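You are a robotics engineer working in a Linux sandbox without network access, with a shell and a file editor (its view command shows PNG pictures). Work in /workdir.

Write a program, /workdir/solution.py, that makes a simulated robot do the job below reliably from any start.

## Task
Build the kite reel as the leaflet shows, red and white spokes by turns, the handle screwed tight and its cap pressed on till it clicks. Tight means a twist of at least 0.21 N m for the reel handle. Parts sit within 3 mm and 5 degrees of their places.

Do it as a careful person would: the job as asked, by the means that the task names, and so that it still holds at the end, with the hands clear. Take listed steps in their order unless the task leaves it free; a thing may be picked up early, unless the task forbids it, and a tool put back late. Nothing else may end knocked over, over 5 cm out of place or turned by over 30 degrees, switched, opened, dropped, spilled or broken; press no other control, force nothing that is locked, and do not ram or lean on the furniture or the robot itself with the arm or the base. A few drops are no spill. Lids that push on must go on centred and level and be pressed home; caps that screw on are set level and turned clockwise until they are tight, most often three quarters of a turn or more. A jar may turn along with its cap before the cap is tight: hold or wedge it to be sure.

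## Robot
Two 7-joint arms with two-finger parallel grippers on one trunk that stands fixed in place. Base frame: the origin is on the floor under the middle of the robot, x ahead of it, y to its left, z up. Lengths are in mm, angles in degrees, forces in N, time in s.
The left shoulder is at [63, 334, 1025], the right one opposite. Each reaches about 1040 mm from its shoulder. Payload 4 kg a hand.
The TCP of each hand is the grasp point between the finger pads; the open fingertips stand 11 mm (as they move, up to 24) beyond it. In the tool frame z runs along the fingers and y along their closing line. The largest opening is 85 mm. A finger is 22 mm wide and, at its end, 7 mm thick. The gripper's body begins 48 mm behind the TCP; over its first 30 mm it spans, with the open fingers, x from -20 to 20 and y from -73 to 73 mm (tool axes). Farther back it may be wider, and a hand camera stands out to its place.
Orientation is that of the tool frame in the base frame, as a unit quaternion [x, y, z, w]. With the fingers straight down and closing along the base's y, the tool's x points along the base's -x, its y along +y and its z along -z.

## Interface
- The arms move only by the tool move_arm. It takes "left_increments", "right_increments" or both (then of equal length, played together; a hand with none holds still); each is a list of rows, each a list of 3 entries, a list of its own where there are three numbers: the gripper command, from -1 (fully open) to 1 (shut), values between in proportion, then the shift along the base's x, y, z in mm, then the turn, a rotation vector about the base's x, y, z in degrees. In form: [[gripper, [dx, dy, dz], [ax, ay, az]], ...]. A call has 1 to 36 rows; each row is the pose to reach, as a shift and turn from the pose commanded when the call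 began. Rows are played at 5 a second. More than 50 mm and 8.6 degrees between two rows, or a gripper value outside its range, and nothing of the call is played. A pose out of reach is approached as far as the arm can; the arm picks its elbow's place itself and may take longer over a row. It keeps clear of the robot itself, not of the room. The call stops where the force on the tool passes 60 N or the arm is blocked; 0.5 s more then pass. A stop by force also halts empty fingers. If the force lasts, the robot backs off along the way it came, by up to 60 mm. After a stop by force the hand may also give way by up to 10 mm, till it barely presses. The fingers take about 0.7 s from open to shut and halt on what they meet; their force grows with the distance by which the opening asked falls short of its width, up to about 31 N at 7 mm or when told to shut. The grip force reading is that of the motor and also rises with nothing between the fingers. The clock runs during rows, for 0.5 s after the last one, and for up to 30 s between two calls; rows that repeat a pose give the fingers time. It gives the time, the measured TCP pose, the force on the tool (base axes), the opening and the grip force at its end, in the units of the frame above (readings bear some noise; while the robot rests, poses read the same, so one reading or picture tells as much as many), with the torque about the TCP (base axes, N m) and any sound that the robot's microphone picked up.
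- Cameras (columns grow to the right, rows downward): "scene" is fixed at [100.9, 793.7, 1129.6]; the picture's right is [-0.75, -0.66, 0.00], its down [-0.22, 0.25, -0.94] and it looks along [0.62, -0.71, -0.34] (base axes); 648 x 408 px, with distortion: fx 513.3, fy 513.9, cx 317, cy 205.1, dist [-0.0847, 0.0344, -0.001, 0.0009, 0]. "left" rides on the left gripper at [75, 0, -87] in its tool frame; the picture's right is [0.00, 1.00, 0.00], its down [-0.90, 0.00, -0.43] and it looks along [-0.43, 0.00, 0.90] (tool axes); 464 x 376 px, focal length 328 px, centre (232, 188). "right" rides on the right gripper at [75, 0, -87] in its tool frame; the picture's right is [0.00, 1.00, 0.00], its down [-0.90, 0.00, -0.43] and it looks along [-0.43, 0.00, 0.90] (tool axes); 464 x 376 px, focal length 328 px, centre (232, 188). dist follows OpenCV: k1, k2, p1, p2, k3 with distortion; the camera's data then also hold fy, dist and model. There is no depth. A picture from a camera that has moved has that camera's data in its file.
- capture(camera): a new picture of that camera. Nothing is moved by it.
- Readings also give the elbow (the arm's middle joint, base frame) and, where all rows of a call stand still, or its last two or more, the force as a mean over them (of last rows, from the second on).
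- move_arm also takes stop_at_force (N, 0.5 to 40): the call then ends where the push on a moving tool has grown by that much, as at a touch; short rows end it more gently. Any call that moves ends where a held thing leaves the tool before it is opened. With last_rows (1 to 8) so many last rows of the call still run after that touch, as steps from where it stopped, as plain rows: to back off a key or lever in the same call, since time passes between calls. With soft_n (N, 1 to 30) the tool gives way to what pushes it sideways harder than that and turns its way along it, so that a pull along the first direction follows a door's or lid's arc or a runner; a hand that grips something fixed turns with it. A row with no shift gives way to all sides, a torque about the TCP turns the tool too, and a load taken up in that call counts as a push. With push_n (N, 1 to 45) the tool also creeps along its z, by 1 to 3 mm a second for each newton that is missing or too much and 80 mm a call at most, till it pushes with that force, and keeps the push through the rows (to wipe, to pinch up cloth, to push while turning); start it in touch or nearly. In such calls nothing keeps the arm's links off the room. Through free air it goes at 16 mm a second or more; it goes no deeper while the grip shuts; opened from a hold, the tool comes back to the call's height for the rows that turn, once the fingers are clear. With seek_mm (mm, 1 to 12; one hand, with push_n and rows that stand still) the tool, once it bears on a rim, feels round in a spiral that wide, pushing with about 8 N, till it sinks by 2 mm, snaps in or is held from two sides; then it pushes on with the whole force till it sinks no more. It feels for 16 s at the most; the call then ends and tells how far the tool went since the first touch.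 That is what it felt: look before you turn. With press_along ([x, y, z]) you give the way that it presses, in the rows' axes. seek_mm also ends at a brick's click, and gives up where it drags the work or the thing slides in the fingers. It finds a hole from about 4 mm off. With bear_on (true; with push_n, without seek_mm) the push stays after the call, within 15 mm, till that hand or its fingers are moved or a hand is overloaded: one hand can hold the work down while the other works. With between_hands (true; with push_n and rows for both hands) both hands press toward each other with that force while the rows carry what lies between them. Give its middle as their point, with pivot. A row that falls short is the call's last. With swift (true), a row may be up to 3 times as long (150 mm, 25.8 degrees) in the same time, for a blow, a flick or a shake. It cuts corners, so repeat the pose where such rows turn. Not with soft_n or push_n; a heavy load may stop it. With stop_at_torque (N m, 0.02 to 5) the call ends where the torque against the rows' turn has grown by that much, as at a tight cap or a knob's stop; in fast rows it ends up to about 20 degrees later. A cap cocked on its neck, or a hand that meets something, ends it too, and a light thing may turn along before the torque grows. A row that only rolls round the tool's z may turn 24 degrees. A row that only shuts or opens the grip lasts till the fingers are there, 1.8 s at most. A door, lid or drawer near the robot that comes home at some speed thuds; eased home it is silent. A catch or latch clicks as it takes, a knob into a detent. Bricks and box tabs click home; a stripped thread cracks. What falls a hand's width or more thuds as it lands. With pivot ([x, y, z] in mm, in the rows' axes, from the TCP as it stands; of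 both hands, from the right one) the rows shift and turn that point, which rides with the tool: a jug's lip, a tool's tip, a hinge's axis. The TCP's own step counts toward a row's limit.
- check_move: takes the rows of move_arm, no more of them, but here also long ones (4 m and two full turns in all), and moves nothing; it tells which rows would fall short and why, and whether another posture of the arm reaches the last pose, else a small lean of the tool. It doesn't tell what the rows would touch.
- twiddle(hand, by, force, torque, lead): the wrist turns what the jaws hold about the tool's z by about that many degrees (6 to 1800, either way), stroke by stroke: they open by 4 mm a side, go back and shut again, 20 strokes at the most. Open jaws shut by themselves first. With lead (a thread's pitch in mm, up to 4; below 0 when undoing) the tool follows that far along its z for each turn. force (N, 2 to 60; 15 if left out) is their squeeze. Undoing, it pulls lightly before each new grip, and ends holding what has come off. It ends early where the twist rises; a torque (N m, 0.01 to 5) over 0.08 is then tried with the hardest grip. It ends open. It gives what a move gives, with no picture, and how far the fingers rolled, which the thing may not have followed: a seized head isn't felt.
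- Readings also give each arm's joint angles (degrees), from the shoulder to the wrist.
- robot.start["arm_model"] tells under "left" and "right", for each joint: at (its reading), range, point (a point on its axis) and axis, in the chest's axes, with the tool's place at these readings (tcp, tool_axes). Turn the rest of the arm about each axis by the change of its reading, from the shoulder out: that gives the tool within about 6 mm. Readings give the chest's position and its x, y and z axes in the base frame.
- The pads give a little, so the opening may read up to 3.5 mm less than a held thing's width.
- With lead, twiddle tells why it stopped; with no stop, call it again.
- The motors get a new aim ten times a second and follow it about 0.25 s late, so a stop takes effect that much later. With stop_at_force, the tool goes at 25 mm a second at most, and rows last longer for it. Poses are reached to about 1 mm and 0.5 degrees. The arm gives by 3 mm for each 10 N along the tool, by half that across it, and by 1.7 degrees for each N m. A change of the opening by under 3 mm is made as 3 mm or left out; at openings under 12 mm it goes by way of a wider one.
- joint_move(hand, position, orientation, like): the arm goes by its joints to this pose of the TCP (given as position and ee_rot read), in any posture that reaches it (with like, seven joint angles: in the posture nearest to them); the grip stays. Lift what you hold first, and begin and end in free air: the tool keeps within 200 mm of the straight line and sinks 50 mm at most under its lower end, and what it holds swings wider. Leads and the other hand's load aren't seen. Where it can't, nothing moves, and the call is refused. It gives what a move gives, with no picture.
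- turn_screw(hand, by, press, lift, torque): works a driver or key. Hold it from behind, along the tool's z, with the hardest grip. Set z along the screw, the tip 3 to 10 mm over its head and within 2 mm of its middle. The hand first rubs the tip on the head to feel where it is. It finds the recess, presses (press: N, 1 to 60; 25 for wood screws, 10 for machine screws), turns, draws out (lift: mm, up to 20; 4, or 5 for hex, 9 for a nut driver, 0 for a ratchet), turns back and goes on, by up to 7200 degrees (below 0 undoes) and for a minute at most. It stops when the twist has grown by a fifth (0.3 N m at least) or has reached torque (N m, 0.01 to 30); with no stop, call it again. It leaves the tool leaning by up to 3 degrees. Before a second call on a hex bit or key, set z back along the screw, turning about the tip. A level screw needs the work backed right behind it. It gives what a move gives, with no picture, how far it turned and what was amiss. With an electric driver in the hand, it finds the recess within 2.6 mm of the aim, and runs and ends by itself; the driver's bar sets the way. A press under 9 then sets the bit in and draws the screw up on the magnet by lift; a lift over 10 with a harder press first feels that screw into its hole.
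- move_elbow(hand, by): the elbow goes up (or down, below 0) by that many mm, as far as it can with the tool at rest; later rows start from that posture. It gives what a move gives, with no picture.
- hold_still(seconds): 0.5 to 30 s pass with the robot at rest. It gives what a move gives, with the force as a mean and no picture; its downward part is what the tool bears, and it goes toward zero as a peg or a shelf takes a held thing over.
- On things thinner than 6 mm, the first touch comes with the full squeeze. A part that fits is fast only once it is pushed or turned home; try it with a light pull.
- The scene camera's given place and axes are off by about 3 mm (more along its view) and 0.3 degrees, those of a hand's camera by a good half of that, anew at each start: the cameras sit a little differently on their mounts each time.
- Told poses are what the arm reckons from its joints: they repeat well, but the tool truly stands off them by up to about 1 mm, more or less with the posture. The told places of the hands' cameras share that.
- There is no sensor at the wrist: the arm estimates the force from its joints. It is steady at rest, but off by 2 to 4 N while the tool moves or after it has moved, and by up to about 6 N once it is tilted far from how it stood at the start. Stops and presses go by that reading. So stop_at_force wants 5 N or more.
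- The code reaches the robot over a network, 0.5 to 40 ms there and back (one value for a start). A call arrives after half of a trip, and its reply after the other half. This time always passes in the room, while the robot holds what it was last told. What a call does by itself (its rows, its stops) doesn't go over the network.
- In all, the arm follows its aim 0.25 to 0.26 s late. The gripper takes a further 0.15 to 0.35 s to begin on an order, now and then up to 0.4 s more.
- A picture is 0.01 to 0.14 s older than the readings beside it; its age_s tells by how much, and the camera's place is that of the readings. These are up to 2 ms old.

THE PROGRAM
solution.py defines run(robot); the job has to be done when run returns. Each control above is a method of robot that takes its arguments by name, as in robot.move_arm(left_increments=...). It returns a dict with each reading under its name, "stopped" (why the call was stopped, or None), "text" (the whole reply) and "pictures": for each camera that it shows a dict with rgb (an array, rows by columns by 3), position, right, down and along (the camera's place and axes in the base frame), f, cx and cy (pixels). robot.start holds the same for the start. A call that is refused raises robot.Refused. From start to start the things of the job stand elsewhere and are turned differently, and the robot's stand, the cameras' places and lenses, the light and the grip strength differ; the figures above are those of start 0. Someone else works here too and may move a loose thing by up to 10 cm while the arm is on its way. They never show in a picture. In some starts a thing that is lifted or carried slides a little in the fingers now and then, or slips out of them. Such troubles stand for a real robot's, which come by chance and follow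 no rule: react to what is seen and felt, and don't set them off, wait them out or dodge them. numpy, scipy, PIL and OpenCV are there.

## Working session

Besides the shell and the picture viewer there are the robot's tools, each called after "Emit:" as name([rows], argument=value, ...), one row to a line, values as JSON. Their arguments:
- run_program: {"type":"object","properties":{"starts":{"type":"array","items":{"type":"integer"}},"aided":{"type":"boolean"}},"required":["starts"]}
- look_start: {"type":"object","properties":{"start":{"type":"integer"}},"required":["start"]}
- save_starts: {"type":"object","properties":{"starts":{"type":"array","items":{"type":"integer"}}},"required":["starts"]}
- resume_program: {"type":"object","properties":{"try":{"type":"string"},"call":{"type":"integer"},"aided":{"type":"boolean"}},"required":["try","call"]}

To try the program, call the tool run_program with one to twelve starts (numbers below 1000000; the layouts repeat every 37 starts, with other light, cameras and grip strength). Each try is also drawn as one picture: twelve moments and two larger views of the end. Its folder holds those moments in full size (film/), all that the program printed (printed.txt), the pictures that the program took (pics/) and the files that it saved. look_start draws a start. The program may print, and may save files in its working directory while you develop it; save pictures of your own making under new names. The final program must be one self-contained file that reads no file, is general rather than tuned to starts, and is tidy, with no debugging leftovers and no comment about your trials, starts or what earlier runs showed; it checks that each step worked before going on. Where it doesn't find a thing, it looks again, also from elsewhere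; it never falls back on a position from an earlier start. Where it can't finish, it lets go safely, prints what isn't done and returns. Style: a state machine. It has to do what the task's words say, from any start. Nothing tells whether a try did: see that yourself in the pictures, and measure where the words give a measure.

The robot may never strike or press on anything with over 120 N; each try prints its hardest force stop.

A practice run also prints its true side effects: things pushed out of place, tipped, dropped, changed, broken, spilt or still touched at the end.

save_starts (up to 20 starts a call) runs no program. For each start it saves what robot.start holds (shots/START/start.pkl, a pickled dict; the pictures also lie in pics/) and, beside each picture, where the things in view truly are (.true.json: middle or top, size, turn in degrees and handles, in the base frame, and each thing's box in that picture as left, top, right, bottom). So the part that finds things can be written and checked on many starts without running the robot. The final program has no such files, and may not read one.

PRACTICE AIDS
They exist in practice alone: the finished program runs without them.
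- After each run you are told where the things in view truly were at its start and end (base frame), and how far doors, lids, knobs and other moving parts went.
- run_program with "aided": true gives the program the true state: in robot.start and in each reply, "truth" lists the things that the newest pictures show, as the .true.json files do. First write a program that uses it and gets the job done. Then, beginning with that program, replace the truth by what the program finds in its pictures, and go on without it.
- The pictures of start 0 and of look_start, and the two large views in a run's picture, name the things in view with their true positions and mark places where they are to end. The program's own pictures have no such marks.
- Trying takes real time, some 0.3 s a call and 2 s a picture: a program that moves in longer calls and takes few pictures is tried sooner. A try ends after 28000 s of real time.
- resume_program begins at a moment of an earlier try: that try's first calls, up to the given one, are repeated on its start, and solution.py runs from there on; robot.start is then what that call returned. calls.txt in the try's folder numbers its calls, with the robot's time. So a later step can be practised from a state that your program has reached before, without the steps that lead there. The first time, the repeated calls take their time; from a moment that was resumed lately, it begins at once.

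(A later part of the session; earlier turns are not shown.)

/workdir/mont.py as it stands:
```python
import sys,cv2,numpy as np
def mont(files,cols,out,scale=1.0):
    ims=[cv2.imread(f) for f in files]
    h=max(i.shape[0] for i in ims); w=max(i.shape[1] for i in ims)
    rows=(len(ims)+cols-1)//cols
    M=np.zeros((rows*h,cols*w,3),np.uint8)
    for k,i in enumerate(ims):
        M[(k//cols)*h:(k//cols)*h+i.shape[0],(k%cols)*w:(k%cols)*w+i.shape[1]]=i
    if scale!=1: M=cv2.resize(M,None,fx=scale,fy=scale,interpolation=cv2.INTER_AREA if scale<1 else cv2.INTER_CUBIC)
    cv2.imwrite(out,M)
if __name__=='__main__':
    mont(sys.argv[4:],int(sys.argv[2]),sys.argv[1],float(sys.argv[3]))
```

```bash
cd /workdir; head -30 runs/004_start0/printed.txt | cut -c1-260; python3 mont.py v/m1.png 4 1.05 $(ls runs/004_start0/pics/*.png | tail -n +4)
```

```text
right [ 500. -300. 1060.] -> [499.9, -298.8, 1059.8] None [-2.5, 18.7, -9.0, 81.6, 2.8, 80.0, 173.4] dict_keys([])
left [ 600.  300. 1060.] -> [600.7, 299.8, 1059.0] None [31.1, 41.9, 64.7, 60.3, -37.1, 97.1, -158.8] dict_keys([])
left [ 850.  110. 1000.] -> [849.9, 109.7, 1000.2] None [40.9, 61.4, 69.8, 48.2, -58.4, 57.7, -175.6] dict_keys([])
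cap 
left [900. 110. 950.] -> [882.3, 108.1, 966.6] None [38.1, 75.7, 99.9, 40.6, -90.5, 69.2, -175.6] dict_keys([])
cap 
left [900. 110. 870.] -> [882.3, 107.7, 887.3] None [41.0, 81.9, 97.2, 48.1, -94.1, 62.9, -171.0] dict_keys([])
cap 
left [ 800.  148. 1000.] -> [861.1, 116.6, 914.5] None [36.3, 76.4, 93.8, 39.3, -86.6, 72.7, -175.4] dict_keys([])
left [661.86032974 148.         895.44385493] -> [723.7, 115.5, 809.5] None [40.4, 79.7, 88.4, 49.2, -82.4, 90.0, -170.4] dict_keys([])
cap 
left [643.3348932  148.         929.34557238] -> [704.4, 116.1, 842.8] None [61.3, 79.3, 93.4, 88.3, -94.3, 67.0, -149.1] dict_keys([])
cap 
left [552.7885612  148.         909.96006202] -> [614.5, 116.2, 824.1] None [87.6, 106.5, 92.0, 126.4, -147.1, 51.6, -129.9] dict_keys([])
cap 
left [ 600.  300. 1000.] -> [660.9, 268.7, 913.9] None [52.4, 70.6, 100.2, 102.6, -93.3, 77.3, -124.7] dict_keys([])
left [663.3348932  399.         877.34557238] -> [724.9, 367.0, 790.6] None [35.0, 81.6, 87.8, 94.7, -108.9, 73.0, -115.1] dict_keys([])
cap 
left [607.61565067 399.         860.28586981] -> [669.0, 369.3, 788.8] None [39.7, 88.5, 70.2, 126.9, -164.3, 80.7, -75.9] dict_keys([])
cap 
left [560. 400. 950.] -> [621.5, 367.5, 863.6] None [41.7, 65.8, 89.3, 113.5, -97.9, 71.7, -102.0] dict_keys([])
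left [538.64590032 453.         848.32253422] -> [599.7, 421.3, 761.1] None [31.5, 76.0, 79.3, 118.6, -113.9, 74.2, -85.7] dict_keys([])
cap 
left [560. 353. 950.] -> [621.7, 321.1, 864.4] None [48.5, 65.5, 89.3, 113.8, -96.7, 68.2, -108.0] dict_keys([])
left [542.3348932  353.         798.34557238] -> [613.4, 320.3, 762.9] stopped in row 4 (left hand): the force on the tool passed its limit at 66 N (the readings are from after the stop); the commanded pose is now the measured one [44.2, 75.7, 77.9, 120.2, -11
cap 
left [560. 400. 950.] -> [631.4, 366.0, 912.2] None [41.5, 60.9, 92.0, 111.1, -94.5, 73.6, -104.6] dict_keys([])
left [589.42197859 435.         841.6619042 ] -> [666.0, 403.3, 827.6] None [28.7, 71.4, 85.0, 86.4, -82.9, 79.3, -122.6] dict_keys([])
cap 
left [ 500.  450. 1000.] -> [572.8, 416.3, 963.1] None [38.5, 52.3, 98.6, 115.3, -85.3, 78.1, -97.1] dict_keys([])
```

View /workdir/v/m1.png

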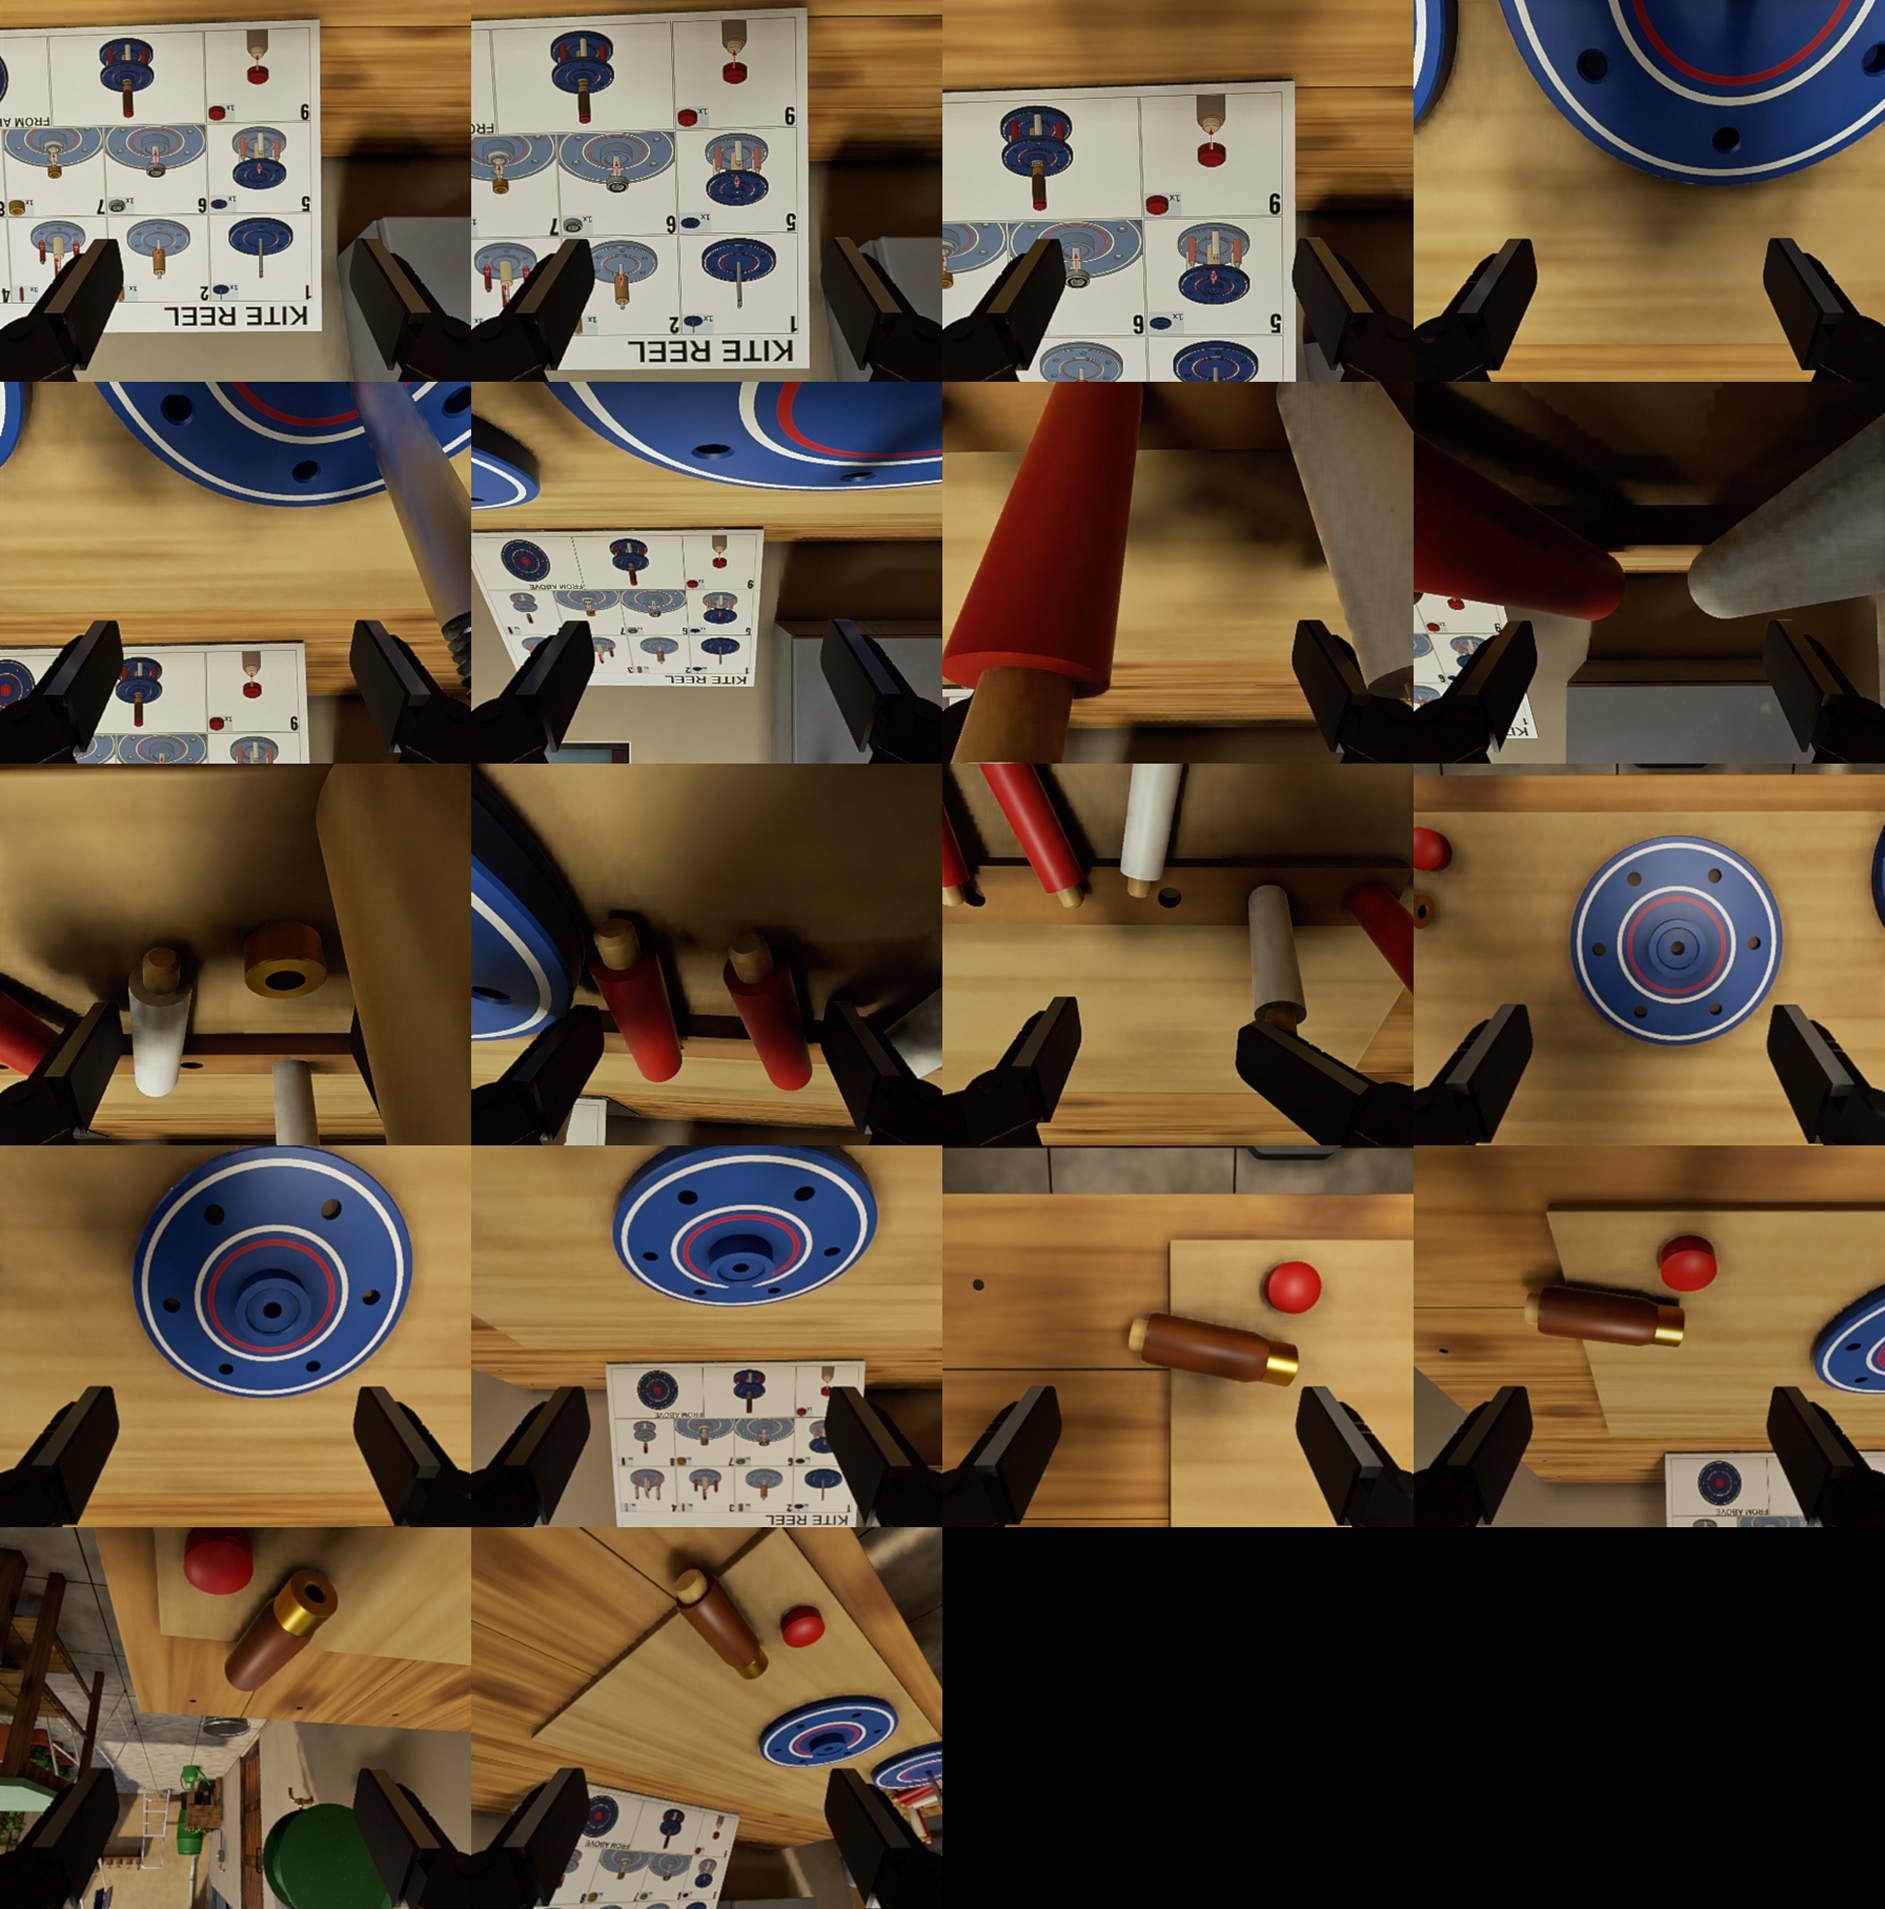

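```bash
cd /workdir; cat > base.py <<'E'
import numpy as np, pickle, json
from scipy.spatial.transform import Rotation as Rot
np.set_printoptions(precision=2,suppress=True,linewidth=200)
DOWN=Rot.from_quat([0,1,0,0])
def Rz(a): return Rot.from_euler('z',a,degrees=True)
def ori(yaw,tilt=0):
    # yaw: direction in which the camera stands off; tilt: fingers swing toward that direction
    return Rz(yaw)*Rot.from_euler('y',-tilt,degrees=True)*Rz(180)*DOWN
class A:
    def __init__(s,robot):
        s.r=robot; s.last=dict(robot.start); s.g={'left':-1,'right':-1}; s.truth={}
        s.note(robot.start)
    def note(s,r):
        if 'left_position' in r: s.last=r
        if r.get('truth'): s.T=r['truth']
        return r
    def pose(s,h): return np.array(s.last[h+'_position'],float),Rot.from_quat(s.last[h+'_ee_rot'])
    def rows(s,h,p,R=None,g=None,step=45,rv=None):
        p0,R0=s.pose(h)
        if R is None:R=R0
        if g is None:g=s.g[h]
        p=np.array(p,float)
        if rv is None: rv=(R*R0.inv()).as_rotvec(degrees=True)
        rv=np.array(rv,float)
        n=max(1,int(np.ceil(max(np.linalg.norm(p-p0)/step,np.linalg.norm(rv)/8))))
        return [[g,list((p-p0)*(i+1)/n),list(rv*(i+1)/n)] for i in range(n)]
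    def raw(s,h,rows,v=False,**kw):
        r=s.note(s.r.move_arm(**{h+'_increments':rows},**kw)); s.g[h]=rows[-1][0]
        extra=[l for l in r['text'].split('\n') if not l.startswith(('left_','right_','chest','clock','left joints','right joints'))]
        print(f"{r['clock']:.1f}",h,r[h+'_position'],'F',r[h+'_ft_force'],'T',r[h+'_wrist_torque'],'gap',r[h+'_finger_gap'],r[h+'_gripper_force'],*([r[h+'_joint angles']] if v else []),*extra)
        return r
    def go(s,h,p,R=None,g=None,step=45,rv=None,v=False,**kw):
        r=s.raw(h,s.rows(h,p,R,g,step,rv),v=v,**kw)
        if not kw and np.linalg.norm(s.pose(h)[0]-p)>8: raise RuntimeError('short')
        return r
    def cap(s,h):
        return s.note(s.r.capture(camera=h))
E
cat > exp.py <<'E'
def run(robot):
    a=A(robot)
    a.go('left',[480,400,1060],v=True)
    a.go('right',[480,-300,1060],v=True)
    for h in ('left','right'):
      for d in (170,-170):
        r=robot.check_move(**{h+'_increments':[[-1,[0,0,0],[0,0,d]]]})
        print(h,d,r)
    print(robot.check_move(left_increments=[[-1,[100,0,0],[0,0,0]],[-1,[400,0,0],[0,0,0]]]))
    r=a.raw('left',[[-1,[0,0,0],[0,0,-20*i]] for i in range(1,10)],v=True); print(r['text'])
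    r=a.raw('right',[[-1,[0,0,0],[0,0,20*i]] for i in range(1,10)],v=True); print(r['text'])
    for p in ([600,500,1000],[600,300,1000],[640,120,1000],[560,0,1000],[640,120,950],[640,120,950],[640,120,950],[641,120,950],[641,120.5,950],[600,400,1000]):
        a.go('left',p,ori(0),v=True); print('    ',(a.pose('left')[1]*ori(0).inv()).as_rotvec(degrees=True),a.last['left_elbow'])
    for p in ([600,-300,1000],[600,0,950],[720,-100,900],[600,-300,1000]):
        a.go('right',p,ori(0),v=True); print('    ',(a.pose('right')[1]*ori(0).inv()).as_rotvec(degrees=True),a.last['right_elbow'])
    a.go('left',[700,520,1040],ori(0,25),v=True); a.cap('left')
    a.go('left',[700,200,1040],ori(0,25),v=True); a.cap('left')
    a.go('left',[600,400,1040],ori(0,25),v=True)
    a.go('right',[700,-50,1040],ori(0,25),v=True); a.cap('right')
    a.go('right',[700,-330,1040],ori(0,25),v=True); r=a.cap('right'); print(r['truth'][:2], r['taken'], r['pictures']['right'].keys())
    r=a.raw('right',[[-1,[40*i,0,0],[0,0,0]] for i in range(1,8)],v=True); print(r['text'])
E
cat base.py exp.py > solution.py
```

```text
(no output)
```

Emit:
run_program(starts=[0], aided=true)

```text
start 0: the program crashed; ended at 25 s after 20 calls; force stops 0; side effects: none; picture: runs/005_start0/film.png
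truly, at the start (base frame, mm): reel disc with axle middle [633.0, 148.0, 813.0], turned 1.0 degrees; reel hub middle [524.0, 453.0, 776.0], turned 42.0 degrees; drilled reel disc middle [623.0, -40.0, 757.0], turned -88.0 degrees; ball bearing middle [532.0, 353.0, 748.0], turned 68.0 degrees; brass collar middle [568.0, 435.0, 750.0], turned -90.0 degrees; red spoke middle [653.0, 495.0, 787.0], turned -90.0 degrees; white spoke middle [653.0, 447.0, 787.0], turned -90.0 degrees; red spoke middle [653.0, 303.0, 787.0], turned -90.0 degrees; white spoke middle [653.0, 399.0, 787.0], turned -90.0 degrees; red spoke middle [653.0, 351.0, 787.0], turned -90.0 degrees; white spoke middle [653.0, 255.0, 787.0], turned -90.0 degrees; reel handle middle [581.0, -283.0, 760.0], turned 90.0 degrees; handle cap middle [548.0, -234.0, 752.0], turned -179.0 degrees; reel parts board middle [688.0, 120.0, 745.0], turned -90.0 degrees
truly, at the end (base frame, mm): reel disc with axle middle [633.0, 148.0, 813.0], turned 1.0 degrees; reel hub middle [524.0, 453.0, 776.0], turned 42.0 degrees; drilled reel disc middle [623.0, -40.0, 757.0], turned -88.0 degrees; ball bearing middle [532.0, 353.0, 748.0], turned 68.0 degrees; brass collar middle [568.0, 435.0, 750.0], turned -90.0 degrees; red spoke middle [653.0, 495.0, 787.0], turned -90.0 degrees; white spoke middle [653.0, 447.0, 787.0], turned -90.0 degrees; red spoke middle [653.0, 303.0, 787.0], turned -90.0 degrees; white spoke middle [653.0, 399.0, 787.0], turned -90.0 degrees; red spoke middle [653.0, 351.0, 787.0], turned -90.0 degrees; white spoke middle [653.0, 255.0, 787.0], turned -90.0 degrees; reel handle middle [581.0, -283.0, 760.0], turned 90.0 degrees; handle cap middle [548.0, -234.0, 752.0], turned -179.0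 degrees; reel parts board middle [688.0, 120.0, 745.0], turned -90.0 degrees
0.13, 0.07] gap 85.3 0.0 [-21.4, 42.9, -52.8, 66.9, 33.2, 84.8, -25.7]
     [ 0.34 -0.   -0.34] [320.1, 441.1, 1335.9]
13.9 left [640.0, 121.0, 1000.5] F [1.8, -0.4, 0.4] T [0.0, 0.3, 0.03] gap 85.3 0.2 [4.7, 52.1, -47.2, 44.6, 35.1, 93.3, -36.0]
     [-0.34  0.    0.23] [388.1, 310.9, 1286.9]
16.0 left [560.8, -0.8, 998.8] F [1.5, -0.5, 0.1] T [0.16, 0.27, 0.06] gap 85.3 0.0 [16.3, 49.7, -47.4, 50.5, 34.0, 90.6, -50.8]
     [-0.23  0.   -0.11] [366.9, 248.1, 1300.9]
18.1 left [639.3, 119.2, 950.5] F [0.4, -1.1, 0.6] T [-0.01, -0.07, -0.05] gap 85.3 0.1 [3.2, 53.8, -47.2, 51.9, 36.5, 86.2, -38.5]
     [ 0.11 -0.11 -0.11] [397.0, 319.0, 1276.8]
19.6 left [639.5, 120.6, 950.3] F [1.7, 0.4, 0.6] T [-0.1, 0.19, -0.07] gap 85.3 0.1 [3.0, 53.8, -47.2, 52.0, 36.4, 86.1, -38.3]
     [-0.   -0.11 -0.11] [396.9, 320.0, 1276.9]
20.3 left [640.2, 119.8, 949.3] F [1.5, -0.4, 1.0] T [0.06, 0.24, 0.12] gap 85.3 0.0 [3.2, 53.9, -47.1, 51.8, 36.5, 86.1, -38.3]
     [ 0.11 -0.11 -0.11] [397.1, 319.0, 1276.0]
21.0 left [641.0, 120.6, 950.2] F [1.2, -1.0, 0.6] T [0.1, 0.24, -0.05] gap 85.3 0.1 [3.0, 54.2, -47.1, 51.0, 36.1, 86.6, -38.3]
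     [-0.34  0.34  0.34] [397.9, 319.0, 1274.9]
21.7 left [640.7, 120.5, 950.0] F [1.2, 0.2, 0.4] T [-0.08, 0.32, 0.01] gap 85.3 0.1 [3.2, 53.9, -47.0, 51.5, 36.4, 86.3, -38.1]
     [ 0.11 -0.   -0.11] [397.0, 318.8, 1276.1]
24.4 left [600.9, 398.8, 999.6] F [0.7, -0.9, 0.1] T [0.19, 0.17, 0.0] gap 85.3 0.0 [-31.8, 43.8, -53.3, 66.1, 33.8, 85.1, -15.4]
     [-0.   -0.   -0.11] [299.9, 487.9, 1332.0]
25.1 right [478.5, -298.7, 1058.6] F [-0.8, -0.2, 0.0] T [-0.01, -0.13, -0.09] gap 85.3 0.1 [-33.9, 63.4, -118.2, 84.9, 62.7, 117.2, 175.5] right hand out of reach, approached as far as the arm can: row 1 (row 1: joint 6, 7 at its end (1 is at the shoulder); short by 8.0 mm and 7.0 degrees)
Traceback (most recent call last):
  File "solution.py", line 52, in run
    a.go('right',p,ori(0),v=True); print('    ',(a.pose('right')[1]*ori(0).inv()).as_rotvec(degrees=True),a.last['right_elbow'])
    ~~~~^^^^^^^^^^^^^^^^^^^^^^^^^
  File "solution.py", line 34, in go
    if not kw and np.linalg.norm(s.pose(h)[0]-p)>8: raise RuntimeError('short')
                                                    ^^^^^^^^^^^^^^^^^^^^^^^^^^^
RuntimeError: short
```

```bash
cd /workdir; cat $(ls -d runs/* | tail -1)/printed.txt | grep -v "^left_\|^right_\|^chest\|^clock" | cut -c1-700
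```

```text
0.9 left [480.2, 399.7, 1059.1] F [1.6, -0.3, 0.7] T [-0.05, 0.35, -0.01] gap 85.3 0.1 [36.8, 27.3, 72.8, 86.3, -25.8, 85.6, -143.9]
2.8 right [479.7, -300.5, 1060.3] F [-0.4, 2.4, 0.3] T [-0.38, -0.06, 0.04] gap 85.3 0.1 [-2.7, 15.8, -8.6, 85.4, 2.1, 78.9, 173.9]
left 170 {'stopped': None, 'text': 'left hand would fall short: row 1 (row 1: joint 6, 7 at its end (1 is at the shoulder); short by 2.0 mm and 105.0 degrees; another posture of the arm reaches the last pose)', 'left hand would fall short': 'row 1 (row 1: joint 6, 7 at its end (1 is at the shoulder); short by 2.0 mm and 105.0 degrees; another posture of the arm reaches the last pose)', 'truth': [{'name': 'reel disc with axle', 'centre': [633.0, 148.0, 813.0], 'size': [170.0, 170.0, 137.0], 'yaw': 1.0, 'tilt': 0, 'foot_top_z': [744.0, 881.0]}, {'name': 'reel hub', 'centre': [524.0, 453.0, 776.0], 'size': [30.0, 30.0, 65.0], 'yaw': 42.0, 'tilt': 0, 'foot_top_z': [744.0, 809.0]}, {'name': 'dril
left -170 {'stopped': None, 'text': 'every row is in reach', 'every row is in reach': '', 'truth': [{'name': 'reel disc with axle', 'centre': [633.0, 148.0, 813.0], 'size': [170.0, 170.0, 137.0], 'yaw': 1.0, 'tilt': 0, 'foot_top_z': [744.0, 881.0]}, {'name': 'reel hub', 'centre': [524.0, 453.0, 776.0], 'size': [30.0, 30.0, 65.0], 'yaw': 42.0, 'tilt': 0, 'foot_top_z': [744.0, 809.0]}, {'name': 'drilled reel disc', 'centre': [623.0, -40.0, 757.0], 'size': [167.0, 167.0, 26.0], 'yaw': -88.0, 'tilt': 0, 'foot_top_z': [744.0, 770.0]}, {'name': 'ball bearing', 'centre': [532.0, 353.0, 748.0], 'size': [29.0, 29.0, 9.0], 'yaw': 68.0, 'tilt': 0, 'foot_top_z': [744.0, 753.0]}, {'name': 'brass collar',
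right 170 {'stopped': None, 'text': 'right hand would fall short: row 1 (row 1: joint 6, 7 at its end (1 is at the shoulder); short by 1.0 mm and 110.0 degrees; another posture of the arm reaches the last pose)', 'right hand would fall short': 'row 1 (row 1: joint 6, 7 at its end (1 is at the shoulder); short by 1.0 mm and 110.0 degrees; another posture of the arm reaches the last pose)', 'truth': [{'name': 'reel disc with axle', 'centre': [633.0, 148.0, 813.0], 'size': [170.0, 170.0, 137.0], 'yaw': 1.0, 'tilt': 0, 'foot_top_z': [744.0, 881.0]}, {'name': 'reel hub', 'centre': [524.0, 453.0, 776.0], 'size': [30.0, 30.0, 65.0], 'yaw': 42.0, 'tilt': 0, 'foot_top_z': [744.0, 809.0]}, {'name': 'd
right -170 {'stopped': None, 'text': 'every row is in reach', 'every row is in reach': '', 'truth': [{'name': 'reel disc with axle', 'centre': [633.0, 148.0, 813.0], 'size': [170.0, 170.0, 137.0], 'yaw': 1.0, 'tilt': 0, 'foot_top_z': [744.0, 881.0]}, {'name': 'reel hub', 'centre': [524.0, 453.0, 776.0], 'size': [30.0, 30.0, 65.0], 'yaw': 42.0, 'tilt': 0, 'foot_top_z': [744.0, 809.0]}, {'name': 'drilled reel disc', 'centre': [623.0, -40.0, 757.0], 'size': [167.0, 167.0, 26.0], 'yaw': -88.0, 'tilt': 0, 'foot_top_z': [744.0, 770.0]}, {'name': 'ball bearing', 'centre': [532.0, 353.0, 748.0], 'size': [29.0, 29.0, 9.0], 'yaw': 68.0, 'tilt': 0, 'foot_top_z': [744.0, 753.0]}, {'name': 'brass collar'
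{'stopped': None, 'text': 'left hand would fall short: row 2 (row 2: joint 6 at its end (1 is at the shoulder); short by 175.0 mm and 0.0 degrees; no clear posture reaches the last pose from here)', 'left hand would fall short': 'row 2 (row 2: joint 6 at its end (1 is at the shoulder); short by 175.0 mm and 0.0 degrees; no clear posture reaches the last pose from here)', 'truth': [{'name': 'reel disc with axle', 'centre': [633.0, 148.0, 813.0], 'size': [170.0, 170.0, 137.0], 'yaw': 1.0, 'tilt': 0, 'foot_top_z': [744.0, 881.0]}, {'name': 'reel hub', 'centre': [524.0, 453.0, 776.0], 'size': [30.0, 30.0, 65.0], 'yaw': 42.0, 'tilt': 0, 'foot_top_z': [744.0, 809.0]}, {'name': 'drilled reel disc',
5.9 left [480.4, 400.4, 1060.6] F [0.0, -1.6, -0.4] T [0.18, 0.11, 0.05] gap 85.3 0.0 [-48.8, 27.0, -61.8, 83.3, 23.8, 83.5, -12.7]
left joints allow a turn about the tool's z of: [220.0, -180.0]
8.7 right [479.2, -299.3, 1059.3] F [-1.1, 0.6, -0.8] T [-0.06, -0.27, -0.05] gap 85.3 0.1 [-33.7, 63.4, -118.1, 84.4, 62.7, 117.6, 175.3] right hand out of reach, approached as far as the arm can: row 4 (row 4: joint 6, 7 at its end (1 is at the shoulder); short by 1.0 mm and 20.0 degrees)
right hand out of reach, approached as far as the arm can: row 4 (row 4: joint 6, 7 at its end (1 is at the shoulder); short by 1.0 mm and 20.0 degrees)
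right joints allow a turn about the tool's z of: [360.0, 0.0]
10.2 left [600.3, 500.1, 998.5] F [0.1, -1.1, -0.3] T [0.08, 0.01, 0.02] gap 85.3 0.1 [-39.6, 46.5, -52.5, 60.4, 35.1, 87.6, -4.2]
     [0.   0.11 0.11] [288.0, 528.2, 1318.1]
11.7 left [599.9, 299.8, 1001.3] F [1.0, 0.5, 0.8] T [-0.12, 0.13, 0.07] gap 85.3 0.0 [-21.4, 42.9, -52.8, 66.9, 33.2, 84.8, -25.7]
     [ 0.34 -0.   -0.34] [320.1, 441.1, 1335.9]
13.9 left [640.0, 121.0, 1000.5] F [1.8, -0.4, 0.4] T [0.0, 0.3, 0.03] gap 85.3 0.2 [4.7, 52.1, -47.2, 44.6, 35.1, 93.3, -36.0]
     [-0.34  0.    0.23] [388.1, 310.9, 1286.9]
16.0 left [560.8, -0.8, 998.8] F [1.5, -0.5, 0.1] T [0.16, 0.27, 0.06] gap 85.3 0.0 [16.3, 49.7, -47.4, 50.5, 34.0, 90.6, -50.8]
     [-0.23  0.   -0.11] [366.9, 248.1, 1300.9]
18.1 left [639.3, 119.2, 950.5] F [0.4, -1.1, 0.6] T [-0.01, -0.07, -0.05] gap 85.3 0.1 [3.2, 53.8, -47.2, 51.9, 36.5, 86.2, -38.5]
     [ 0.11 -0.11 -0.11] [397.0, 319.0, 1276.8]
19.6 left [639.5, 120.6, 950.3] F [1.7, 0.4, 0.6] T [-0.1, 0.19, -0.07] gap 85.3 0.1 [3.0, 53.8, -47.2, 52.0, 36.4, 86.1, -38.3]
     [-0.   -0.11 -0.11] [396.9, 320.0, 1276.9]
20.3 left [640.2, 119.8, 949.3] F [1.5, -0.4, 1.0] T [0.06, 0.24, 0.12] gap 85.3 0.0 [3.2, 53.9, -47.1, 51.8, 36.5, 86.1, -38.3]
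     [ 0.11 -0.11 -0.11] [397.1, 319.0, 1276.0]
21.0 left [641.0, 120.6, 950.2] F [1.2, -1.0, 0.6] T [0.1, 0.24, -0.05] gap 85.3 0.1 [3.0, 54.2, -47.1, 51.0, 36.1, 86.6, -38.3]
     [-0.34  0.34  0.34] [397.9, 319.0, 1274.9]
21.7 left [640.7, 120.5, 950.0] F [1.2, 0.2, 0.4] T [-0.08, 0.32, 0.01] gap 85.3 0.1 [3.2, 53.9, -47.0, 51.5, 36.4, 86.3, -38.1]
     [ 0.11 -0.   -0.11] [397.0, 318.8, 1276.1]
24.4 left [600.9, 398.8, 999.6] F [0.7, -0.9, 0.1] T [0.19, 0.17, 0.0] gap 85.3 0.0 [-31.8, 43.8, -53.3, 66.1, 33.8, 85.1, -15.4]
     [-0.   -0.   -0.11] [299.9, 487.9, 1332.0]
25.1 right [478.5, -298.7, 1058.6] F [-0.8, -0.2, 0.0] T [-0.01, -0.13, -0.09] gap 85.3 0.1 [-33.9, 63.4, -118.2, 84.9, 62.7, 117.2, 175.5] right hand out of reach, approached as far as the arm can: row 1 (row 1: joint 6, 7 at its end (1 is at the shoulder); short by 8.0 mm and 7.0 degrees)
Traceback (most recent call last):
  File "solution.py", line 52, in run
    a.go('right',p,ori(0),v=True); print('    ',(a.pose('right')[1]*ori(0).inv()).as_rotvec(degrees=True),a.last['right_elbow'])
    ~~~~^^^^^^^^^^^^^^^^^^^^^^^^^
  File "solution.py", line 34, in go
    if not kw and np.linalg.norm(s.pose(h)[0]-p)>8: raise RuntimeError('short')
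                                                    ^^^^^^^^^^^^^^^^^^^^^^^^^^^
RuntimeError: short
```

```bash
cd /workdir; cat >> base.py <<'E'
    def look(s,h,pt,dist,tilt,yaw=0):
        R=ori(yaw,tilt); M=R.as_matrix()
        al=M@np.array([-0.43,0,0.9]); al/=np.linalg.norm(al)
        p=np.array(pt)-al*dist-M@np.array([75,0,-87])
        s.go(h,p,R,v=True); return s.cap(h)
    def home(s):
        for h,p,like in (('left',[520,400,1040],[-10,35,0,75,0,70,0]),('right',[520,-300,1040],[-10,35,0,75,0,70,0])):
            r=s.note(s.r.joint_move(hand=h,position=p,orientation=list(ori(0).as_quat()),like=like))
            print(r['clock'],r[h+'_position'],r[h+'_joint angles'],r[h+'_elbow'],r['stopped'])
E
cat > exp.py <<'E'
def run(robot):
    a=A(robot)
    a.home()
    a.go('left',[700,520,1040],ori(0,25),v=True); a.cap('left')
    a.go('left',[700,200,1040],ori(0,25),v=True); a.cap('left')
    a.look('left',[633,148,756],300,25)
    a.look('left',[633,148,830],220,0)
    a.look('left',[633,148,881],140,0)
    a.go('left',[600,300,960],ori(0),v=True)
    a.look('left',[653,399,829],150,0)
    a.look('left',[653,399,800],190,-20)
    a.look('left',[524,453,809],150,0)
    a.go('left',[540,353,900],ori(0),v=True)
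    a.look('left',[532,353,750],150,0)
    a.look('left',[552,393,750],220,25)
    a.go('left',[500,450,1000],ori(0),v=True)
    a.go('right',[700,-50,1040],ori(0,25),v=True); a.cap('right')
    a.go('right',[700,-330,1040],ori(0,25),v=True); r=a.cap('right'); print(r['taken'], r['pictures']['right'].keys())
    a.look('right',[623,-40,760],200,25)
    a.look('right',[623,-40,760],150,0)
    a.go('right',[600,-250,900],ori(0),v=True)
    a.look('right',[581,-283,760],150,25)
    a.look('right',[548,-234,760],150,-10)
    a.go('right',[600,-250,950],ori(0),v=True)
E
cat base.py exp.py > solution.py
```

```text
(no output)
```

Emit:
run_program(starts=[0])

```text
start 0: the program ran to its end; ended at 55 s after 39 calls; force stops 0; side effects: none; picture: runs/006_start0/film.png
truly, at the start (base frame, mm): reel disc with axle middle [633.0, 148.0, 813.0], turned 1.0 degrees; reel hub middle [524.0, 453.0, 776.0], turned 42.0 degrees; drilled reel disc middle [623.0, -40.0, 757.0], turned -88.0 degrees; ball bearing middle [532.0, 353.0, 748.0], turned 68.0 degrees; brass collar middle [568.0, 435.0, 750.0], turned -90.0 degrees; red spoke middle [653.0, 495.0, 787.0], turned -90.0 degrees; white spoke middle [653.0, 447.0, 787.0], turned -90.0 degrees; red spoke middle [653.0, 303.0, 787.0], turned -90.0 degrees; white spoke middle [653.0, 399.0, 787.0], turned -90.0 degrees; red spoke middle [653.0, 351.0, 787.0], turned -90.0 degrees; white spoke middle [653.0, 255.0, 787.0], turned -90.0 degrees; reel handle middle [581.0, -283.0, 760.0], turned 90.0 degrees; handle cap middle [548.0, -234.0, 752.0], turned -179.0 degrees; reel parts board middle [688.0, 120.0, 745.0], turned -90.0 degrees
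truly, at the end (base frame, mm): reel disc with axle middle [633.0, 148.0, 813.0], turned 1.0 degrees; reel hub middle [524.0, 453.0, 776.0], turned 42.0 degrees; drilled reel disc middle [623.0, -40.0, 757.0], turned -88.0 degrees; ball bearing middle [532.0, 353.0, 748.0], turned 68.0 degrees; brass collar middle [568.0, 435.0, 750.0], turned -90.0 degrees; red spoke middle [653.0, 495.0, 787.0], turned -90.0 degrees; white spoke middle [653.0, 447.0, 787.0], turned -90.0 degrees; red spoke middle [653.0, 303.0, 787.0], turned -90.0 degrees; white spoke middle [653.0, 399.0, 787.0], turned -90.0 degrees; red spoke middle [653.0, 351.0, 787.0], turned -90.0 degrees; white spoke middle [653.0, 255.0, 787.0], turned -90.0 degrees; reel handle middle [581.0, -283.0, 760.0], turned 90.0 degrees; handle cap middle [548.0, -234.0, 752.0], turned -179.0 degrees; reel parts board middle [688.0, 120.0, 745.0], turned -90.0 degrees
truly, parts that move: meter cupboard door turns from 0 (shut) to 105 (open) degrees: 0 at the start, 0 to 0 on the way, 0 at the end
.5, 0.2] T [0.35, 0.22, 0.03] gap 85.3 0.1 [14.9, 47.8, -5.0, 53.0, 3.8, 79.3, -19.0]
23.5 left [617.9, 148.8, 920.7] F [0.3, -0.1, 1.6] T [0.23, 0.16, 0.05] gap 85.3 0.0 [15.4, 43.4, -5.2, 65.4, 3.9, 71.1, -20.5]
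25.0 left [601.0, 300.0, 960.5] F [1.5, -1.5, 0.6] T [0.23, 0.35, -0.01] gap 85.3 0.1 [0.2, 35.5, -5.1, 72.7, 3.1, 71.9, -5.3]
26.4 left [642.4, 398.3, 877.1] F [0.1, -1.4, 0.5] T [0.14, 0.1, -0.11] gap 85.3 0.1 [-8.9, 46.2, -4.2, 68.4, 3.3, 65.9, 4.8]
28.0 left [682.2, 399.4, 876.8] F [1.3, -1.6, 2.3] T [0.29, 0.24, -0.24] gap 85.3 0.1 [-5.9, 73.8, -1.7, 10.7, 3.3, 112.6, 5.9] left hand out of reach, approached as far as the arm can: row 3 (row 3: the arm is stretched; short by 6.0 mm and 2.0 degrees)
30.4 left [513.8, 452.5, 857.2] F [0.0, -1.0, -0.2] T [0.31, 0.18, -0.07] gap 85.3 0.1 [-20.6, 34.2, -8.2, 97.4, 6.3, 48.8, 9.8]
32.3 left [540.0, 354.4, 899.1] F [0.9, -0.2, 1.5] T [-0.03, 0.33, -0.03] gap 85.3 0.2 [-8.6, 32.0, -8.5, 92.0, 5.4, 56.6, -1.9]
34.3 left [521.7, 351.7, 798.7] F [0.7, -0.3, -0.3] T [0.07, 0.25, -0.05] gap 85.3 0.1 [-7.6, 39.3, -7.1, 101.9, 7.0, 39.2, -3.1]
35.7 left [523.3, 393.1, 860.6] F [1.0, -0.2, 0.2] T [-0.03, 0.13, -0.03] gap 85.3 0.1 [-20.8, 25.1, -12.7, 123.6, 6.8, 7.2, 3.9]
37.5 left [499.7, 450.2, 999.5] F [0.1, -0.7, 0.1] T [0.2, -0.04, 0.02] gap 85.3 0.0 [-25.0, 23.2, -14.3, 86.8, 6.2, 70.8, 9.7]
40.2 right [699.7, -51.2, 1039.7] F [-0.6, -1.0, -0.4] T [0.1, -0.2, 0.1] gap 85.3 0.0 [25.7, 40.1, -7.0, 55.1, 18.9, 64.4, -35.5]
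42.9 right [700.7, -327.7, 1039.8] F [-0.3, 0.1, 1.4] T [-0.03, 0.02, -0.04] gap 85.3 0.1 [-8.0, 29.7, -13.8, 74.3, 10.0, 51.7, -6.7]
 dict_keys(['position', 'right', 'down', 'along', 'f', 'cx', 'cy', 'age_s', 'rgb'])
46.0 right [593.5, -42.0, 849.8] F [-0.5, 0.3, 0.7] T [-0.08, 0.0, 0.11] gap 85.3 0.1 [38.5, 39.6, 4.9, 94.5, 24.7, 27.3, -55.4]
47.4 right [613.0, -39.5, 808.9] F [0.1, 1.7, 1.7] T [-0.37, 0.16, -0.04] gap 85.3 0.0 [21.9, 56.3, -12.8, 61.7, 11.8, 63.2, -34.8]
49.1 right [599.3, -250.5, 899.9] F [-0.1, 0.2, 1.0] T [0.1, -0.01, 0.07] gap 85.3 0.0 [0.2, 40.0, -14.3, 77.6, 10.1, 63.5, -15.5]
51.0 right [551.1, -282.3, 799.9] F [0.3, 0.1, 1.1] T [-0.2, 0.02, -0.01] gap 85.3 0.1 [12.5, 34.9, 6.9, 122.0, 26.3, -1.3, -34.4]
52.8 right [546.3, -234.3, 808.4] F [-1.2, 0.5, 0.2] T [-0.08, -0.18, 0.04] gap 85.3 0.1 [4.8, 47.1, -9.0, 82.9, 5.3, 60.1, -14.5]
54.9 right [599.4, -249.2, 948.7] F [-0.6, 0.6, 0.2] T [-0.19, -0.1, 0.2] gap 85.3 0.1 [3.7, 36.8, -8.6, 73.0, 5.5, 70.6, -12.3]
```

```bash
cd /workdir; D=$(ls -d runs/* | tail -1); echo $D; cat $D/printed.txt | cut -c1-300;  python3 mont.py v/m1.png 4 1 $(ls $D/pics/*.png | tail -n +4); ls $D/pics/*.png | xargs -n1 basename | tr '\n' ' '
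```

```text
runs/006_start0
7.9 [520.3, 400.3, 1040.2] [-12.9, 22.4, -6.1, 79.6, 2.4, 78.2, 6.5] [214.0, 370.9, 1414.0] None
16.1 [520.2, -300.4, 1039.9] [-4.7, 22.1, -12.0, 80.6, 4.3, 77.8, -7.4] [215.9, -348.0, 1415.0] None
17.6 left [700.0, 520.6, 1040.0] F [0.3, -1.2, -0.2] T [-0.14, 0.24, 0.41] gap 85.3 0.1 [-25.5, 34.5, -9.3, 65.4, -3.2, 57.0, 20.4]
19.8 left [700.1, 200.1, 1039.6] F [0.7, -0.2, -0.2] T [0.1, 0.13, 0.21] gap 85.3 0.1 [13.4, 31.2, -1.9, 70.8, 9.5, 54.0, -19.1]
21.2 left [604.1, 146.7, 946.4] F [1.7, -0.7, 0.3] T [0.05, 0.15, 0.13] gap 85.3 0.1 [25.0, 26.7, 1.9, 96.9, 15.6, 34.1, -34.4]
22.8 left [652.9, 148.0, 940.5] F [1.3, -1.5, 0.2] T [0.35, 0.22, 0.03] gap 85.3 0.1 [14.9, 47.8, -5.0, 53.0, 3.8, 79.3, -19.0]
23.5 left [617.9, 148.8, 920.7] F [0.3, -0.1, 1.6] T [0.23, 0.16, 0.05] gap 85.3 0.0 [15.4, 43.4, -5.2, 65.4, 3.9, 71.1, -20.5]
25.0 left [601.0, 300.0, 960.5] F [1.5, -1.5, 0.6] T [0.23, 0.35, -0.01] gap 85.3 0.1 [0.2, 35.5, -5.1, 72.7, 3.1, 71.9, -5.3]
26.4 left [642.4, 398.3, 877.1] F [0.1, -1.4, 0.5] T [0.14, 0.1, -0.11] gap 85.3 0.1 [-8.9, 46.2, -4.2, 68.4, 3.3, 65.9, 4.8]
28.0 left [682.2, 399.4, 876.8] F [1.3, -1.6, 2.3] T [0.29, 0.24, -0.24] gap 85.3 0.1 [-5.9, 73.8, -1.7, 10.7, 3.3, 112.6, 5.9] left hand out of reach, approached as far as the arm can: row 3 (row 3: the arm is stretched; short by 6.0 mm and 2.0 degrees)
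30.4 left [513.8, 452.5, 857.2] F [0.0, -1.0, -0.2] T [0.31, 0.18, -0.07] gap 85.3 0.1 [-20.6, 34.2, -8.2, 97.4, 6.3, 48.8, 9.8]
32.3 left [540.0, 354.4, 899.1] F [0.9, -0.2, 1.5] T [-0.03, 0.33, -0.03] gap 85.3 0.2 [-8.6, 32.0, -8.5, 92.0, 5.4, 56.6, -1.9]
34.3 left [521.7, 351.7, 798.7] F [0.7, -0.3, -0.3] T [0.07, 0.25, -0.05] gap 85.3 0.1 [-7.6, 39.3, -7.1, 101.9, 7.0, 39.2, -3.1]
35.7 left [523.3, 393.1, 860.6] F [1.0, -0.2, 0.2] T [-0.03, 0.13, -0.03] gap 85.3 0.1 [-20.8, 25.1, -12.7, 123.6, 6.8, 7.2, 3.9]
37.5 left [499.7, 450.2, 999.5] F [0.1, -0.7, 0.1] T [0.2, -0.04, 0.02] gap 85.3 0.0 [-25.0, 23.2, -14.3, 86.8, 6.2, 70.8, 9.7]
40.2 right [699.7, -51.2, 1039.7] F [-0.6, -1.0, -0.4] T [0.1, -0.2, 0.1] gap 85.3 0.0 [25.7, 40.1, -7.0, 55.1, 18.9, 64.4, -35.5]
42.9 right [700.7, -327.7, 1039.8] F [-0.3, 0.1, 1.4] T [-0.03, 0.02, -0.04] gap 85.3 0.1 [-8.0, 29.7, -13.8, 74.3, 10.0, 51.7, -6.7]
 dict_keys(['position', 'right', 'down', 'along', 'f', 'cx', 'cy', 'age_s', 'rgb'])
46.0 right [593.5, -42.0, 849.8] F [-0.5, 0.3, 0.7] T [-0.08, 0.0, 0.11] gap 85.3 0.1 [38.5, 39.6, 4.9, 94.5, 24.7, 27.3, -55.4]
47.4 right [613.0, -39.5, 808.9] F [0.1, 1.7, 1.7] T [-0.37, 0.16, -0.04] gap 85.3 0.0 [21.9, 56.3, -12.8, 61.7, 11.8, 63.2, -34.8]
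49.1 right [599.3, -250.5, 899.9] F [-0.1, 0.2, 1.0] T [0.1, -0.01, 0.07] gap 85.3 0.0 [0.2, 40.0, -14.3, 77.6, 10.1, 63.5, -15.5]
51.0 right [551.1, -282.3, 799.9] F [0.3, 0.1, 1.1] T [-0.2, 0.02, -0.01] gap 85.3 0.1 [12.5, 34.9, 6.9, 122.0, 26.3, -1.3, -34.4]
52.8 right [546.3, -234.3, 808.4] F [-1.2, 0.5, 0.2] T [-0.08, -0.18, 0.04] gap 85.3 0.1 [4.8, 47.1, -9.0, 82.9, 5.3, 60.1, -14.5]
54.9 right [599.4, -249.2, 948.7] F [-0.6, 0.6, 0.2] T [-0.19, -0.1, 0.2] gap 85.3 0.1 [3.7, 36.8, -8.6, 73.0, 5.5, 70.6, -12.3]
000_left.png 000_right.png 000_scene.png 006_left.png 008_left.png 011_left.png 013_left.png 015_left.png 019_left.png 021_left.png 023_left.png 027_left.png 029_left.png 033_right.png 036_right.png 038_right.png 040_right.png 044_right.png 046_right.png 
```

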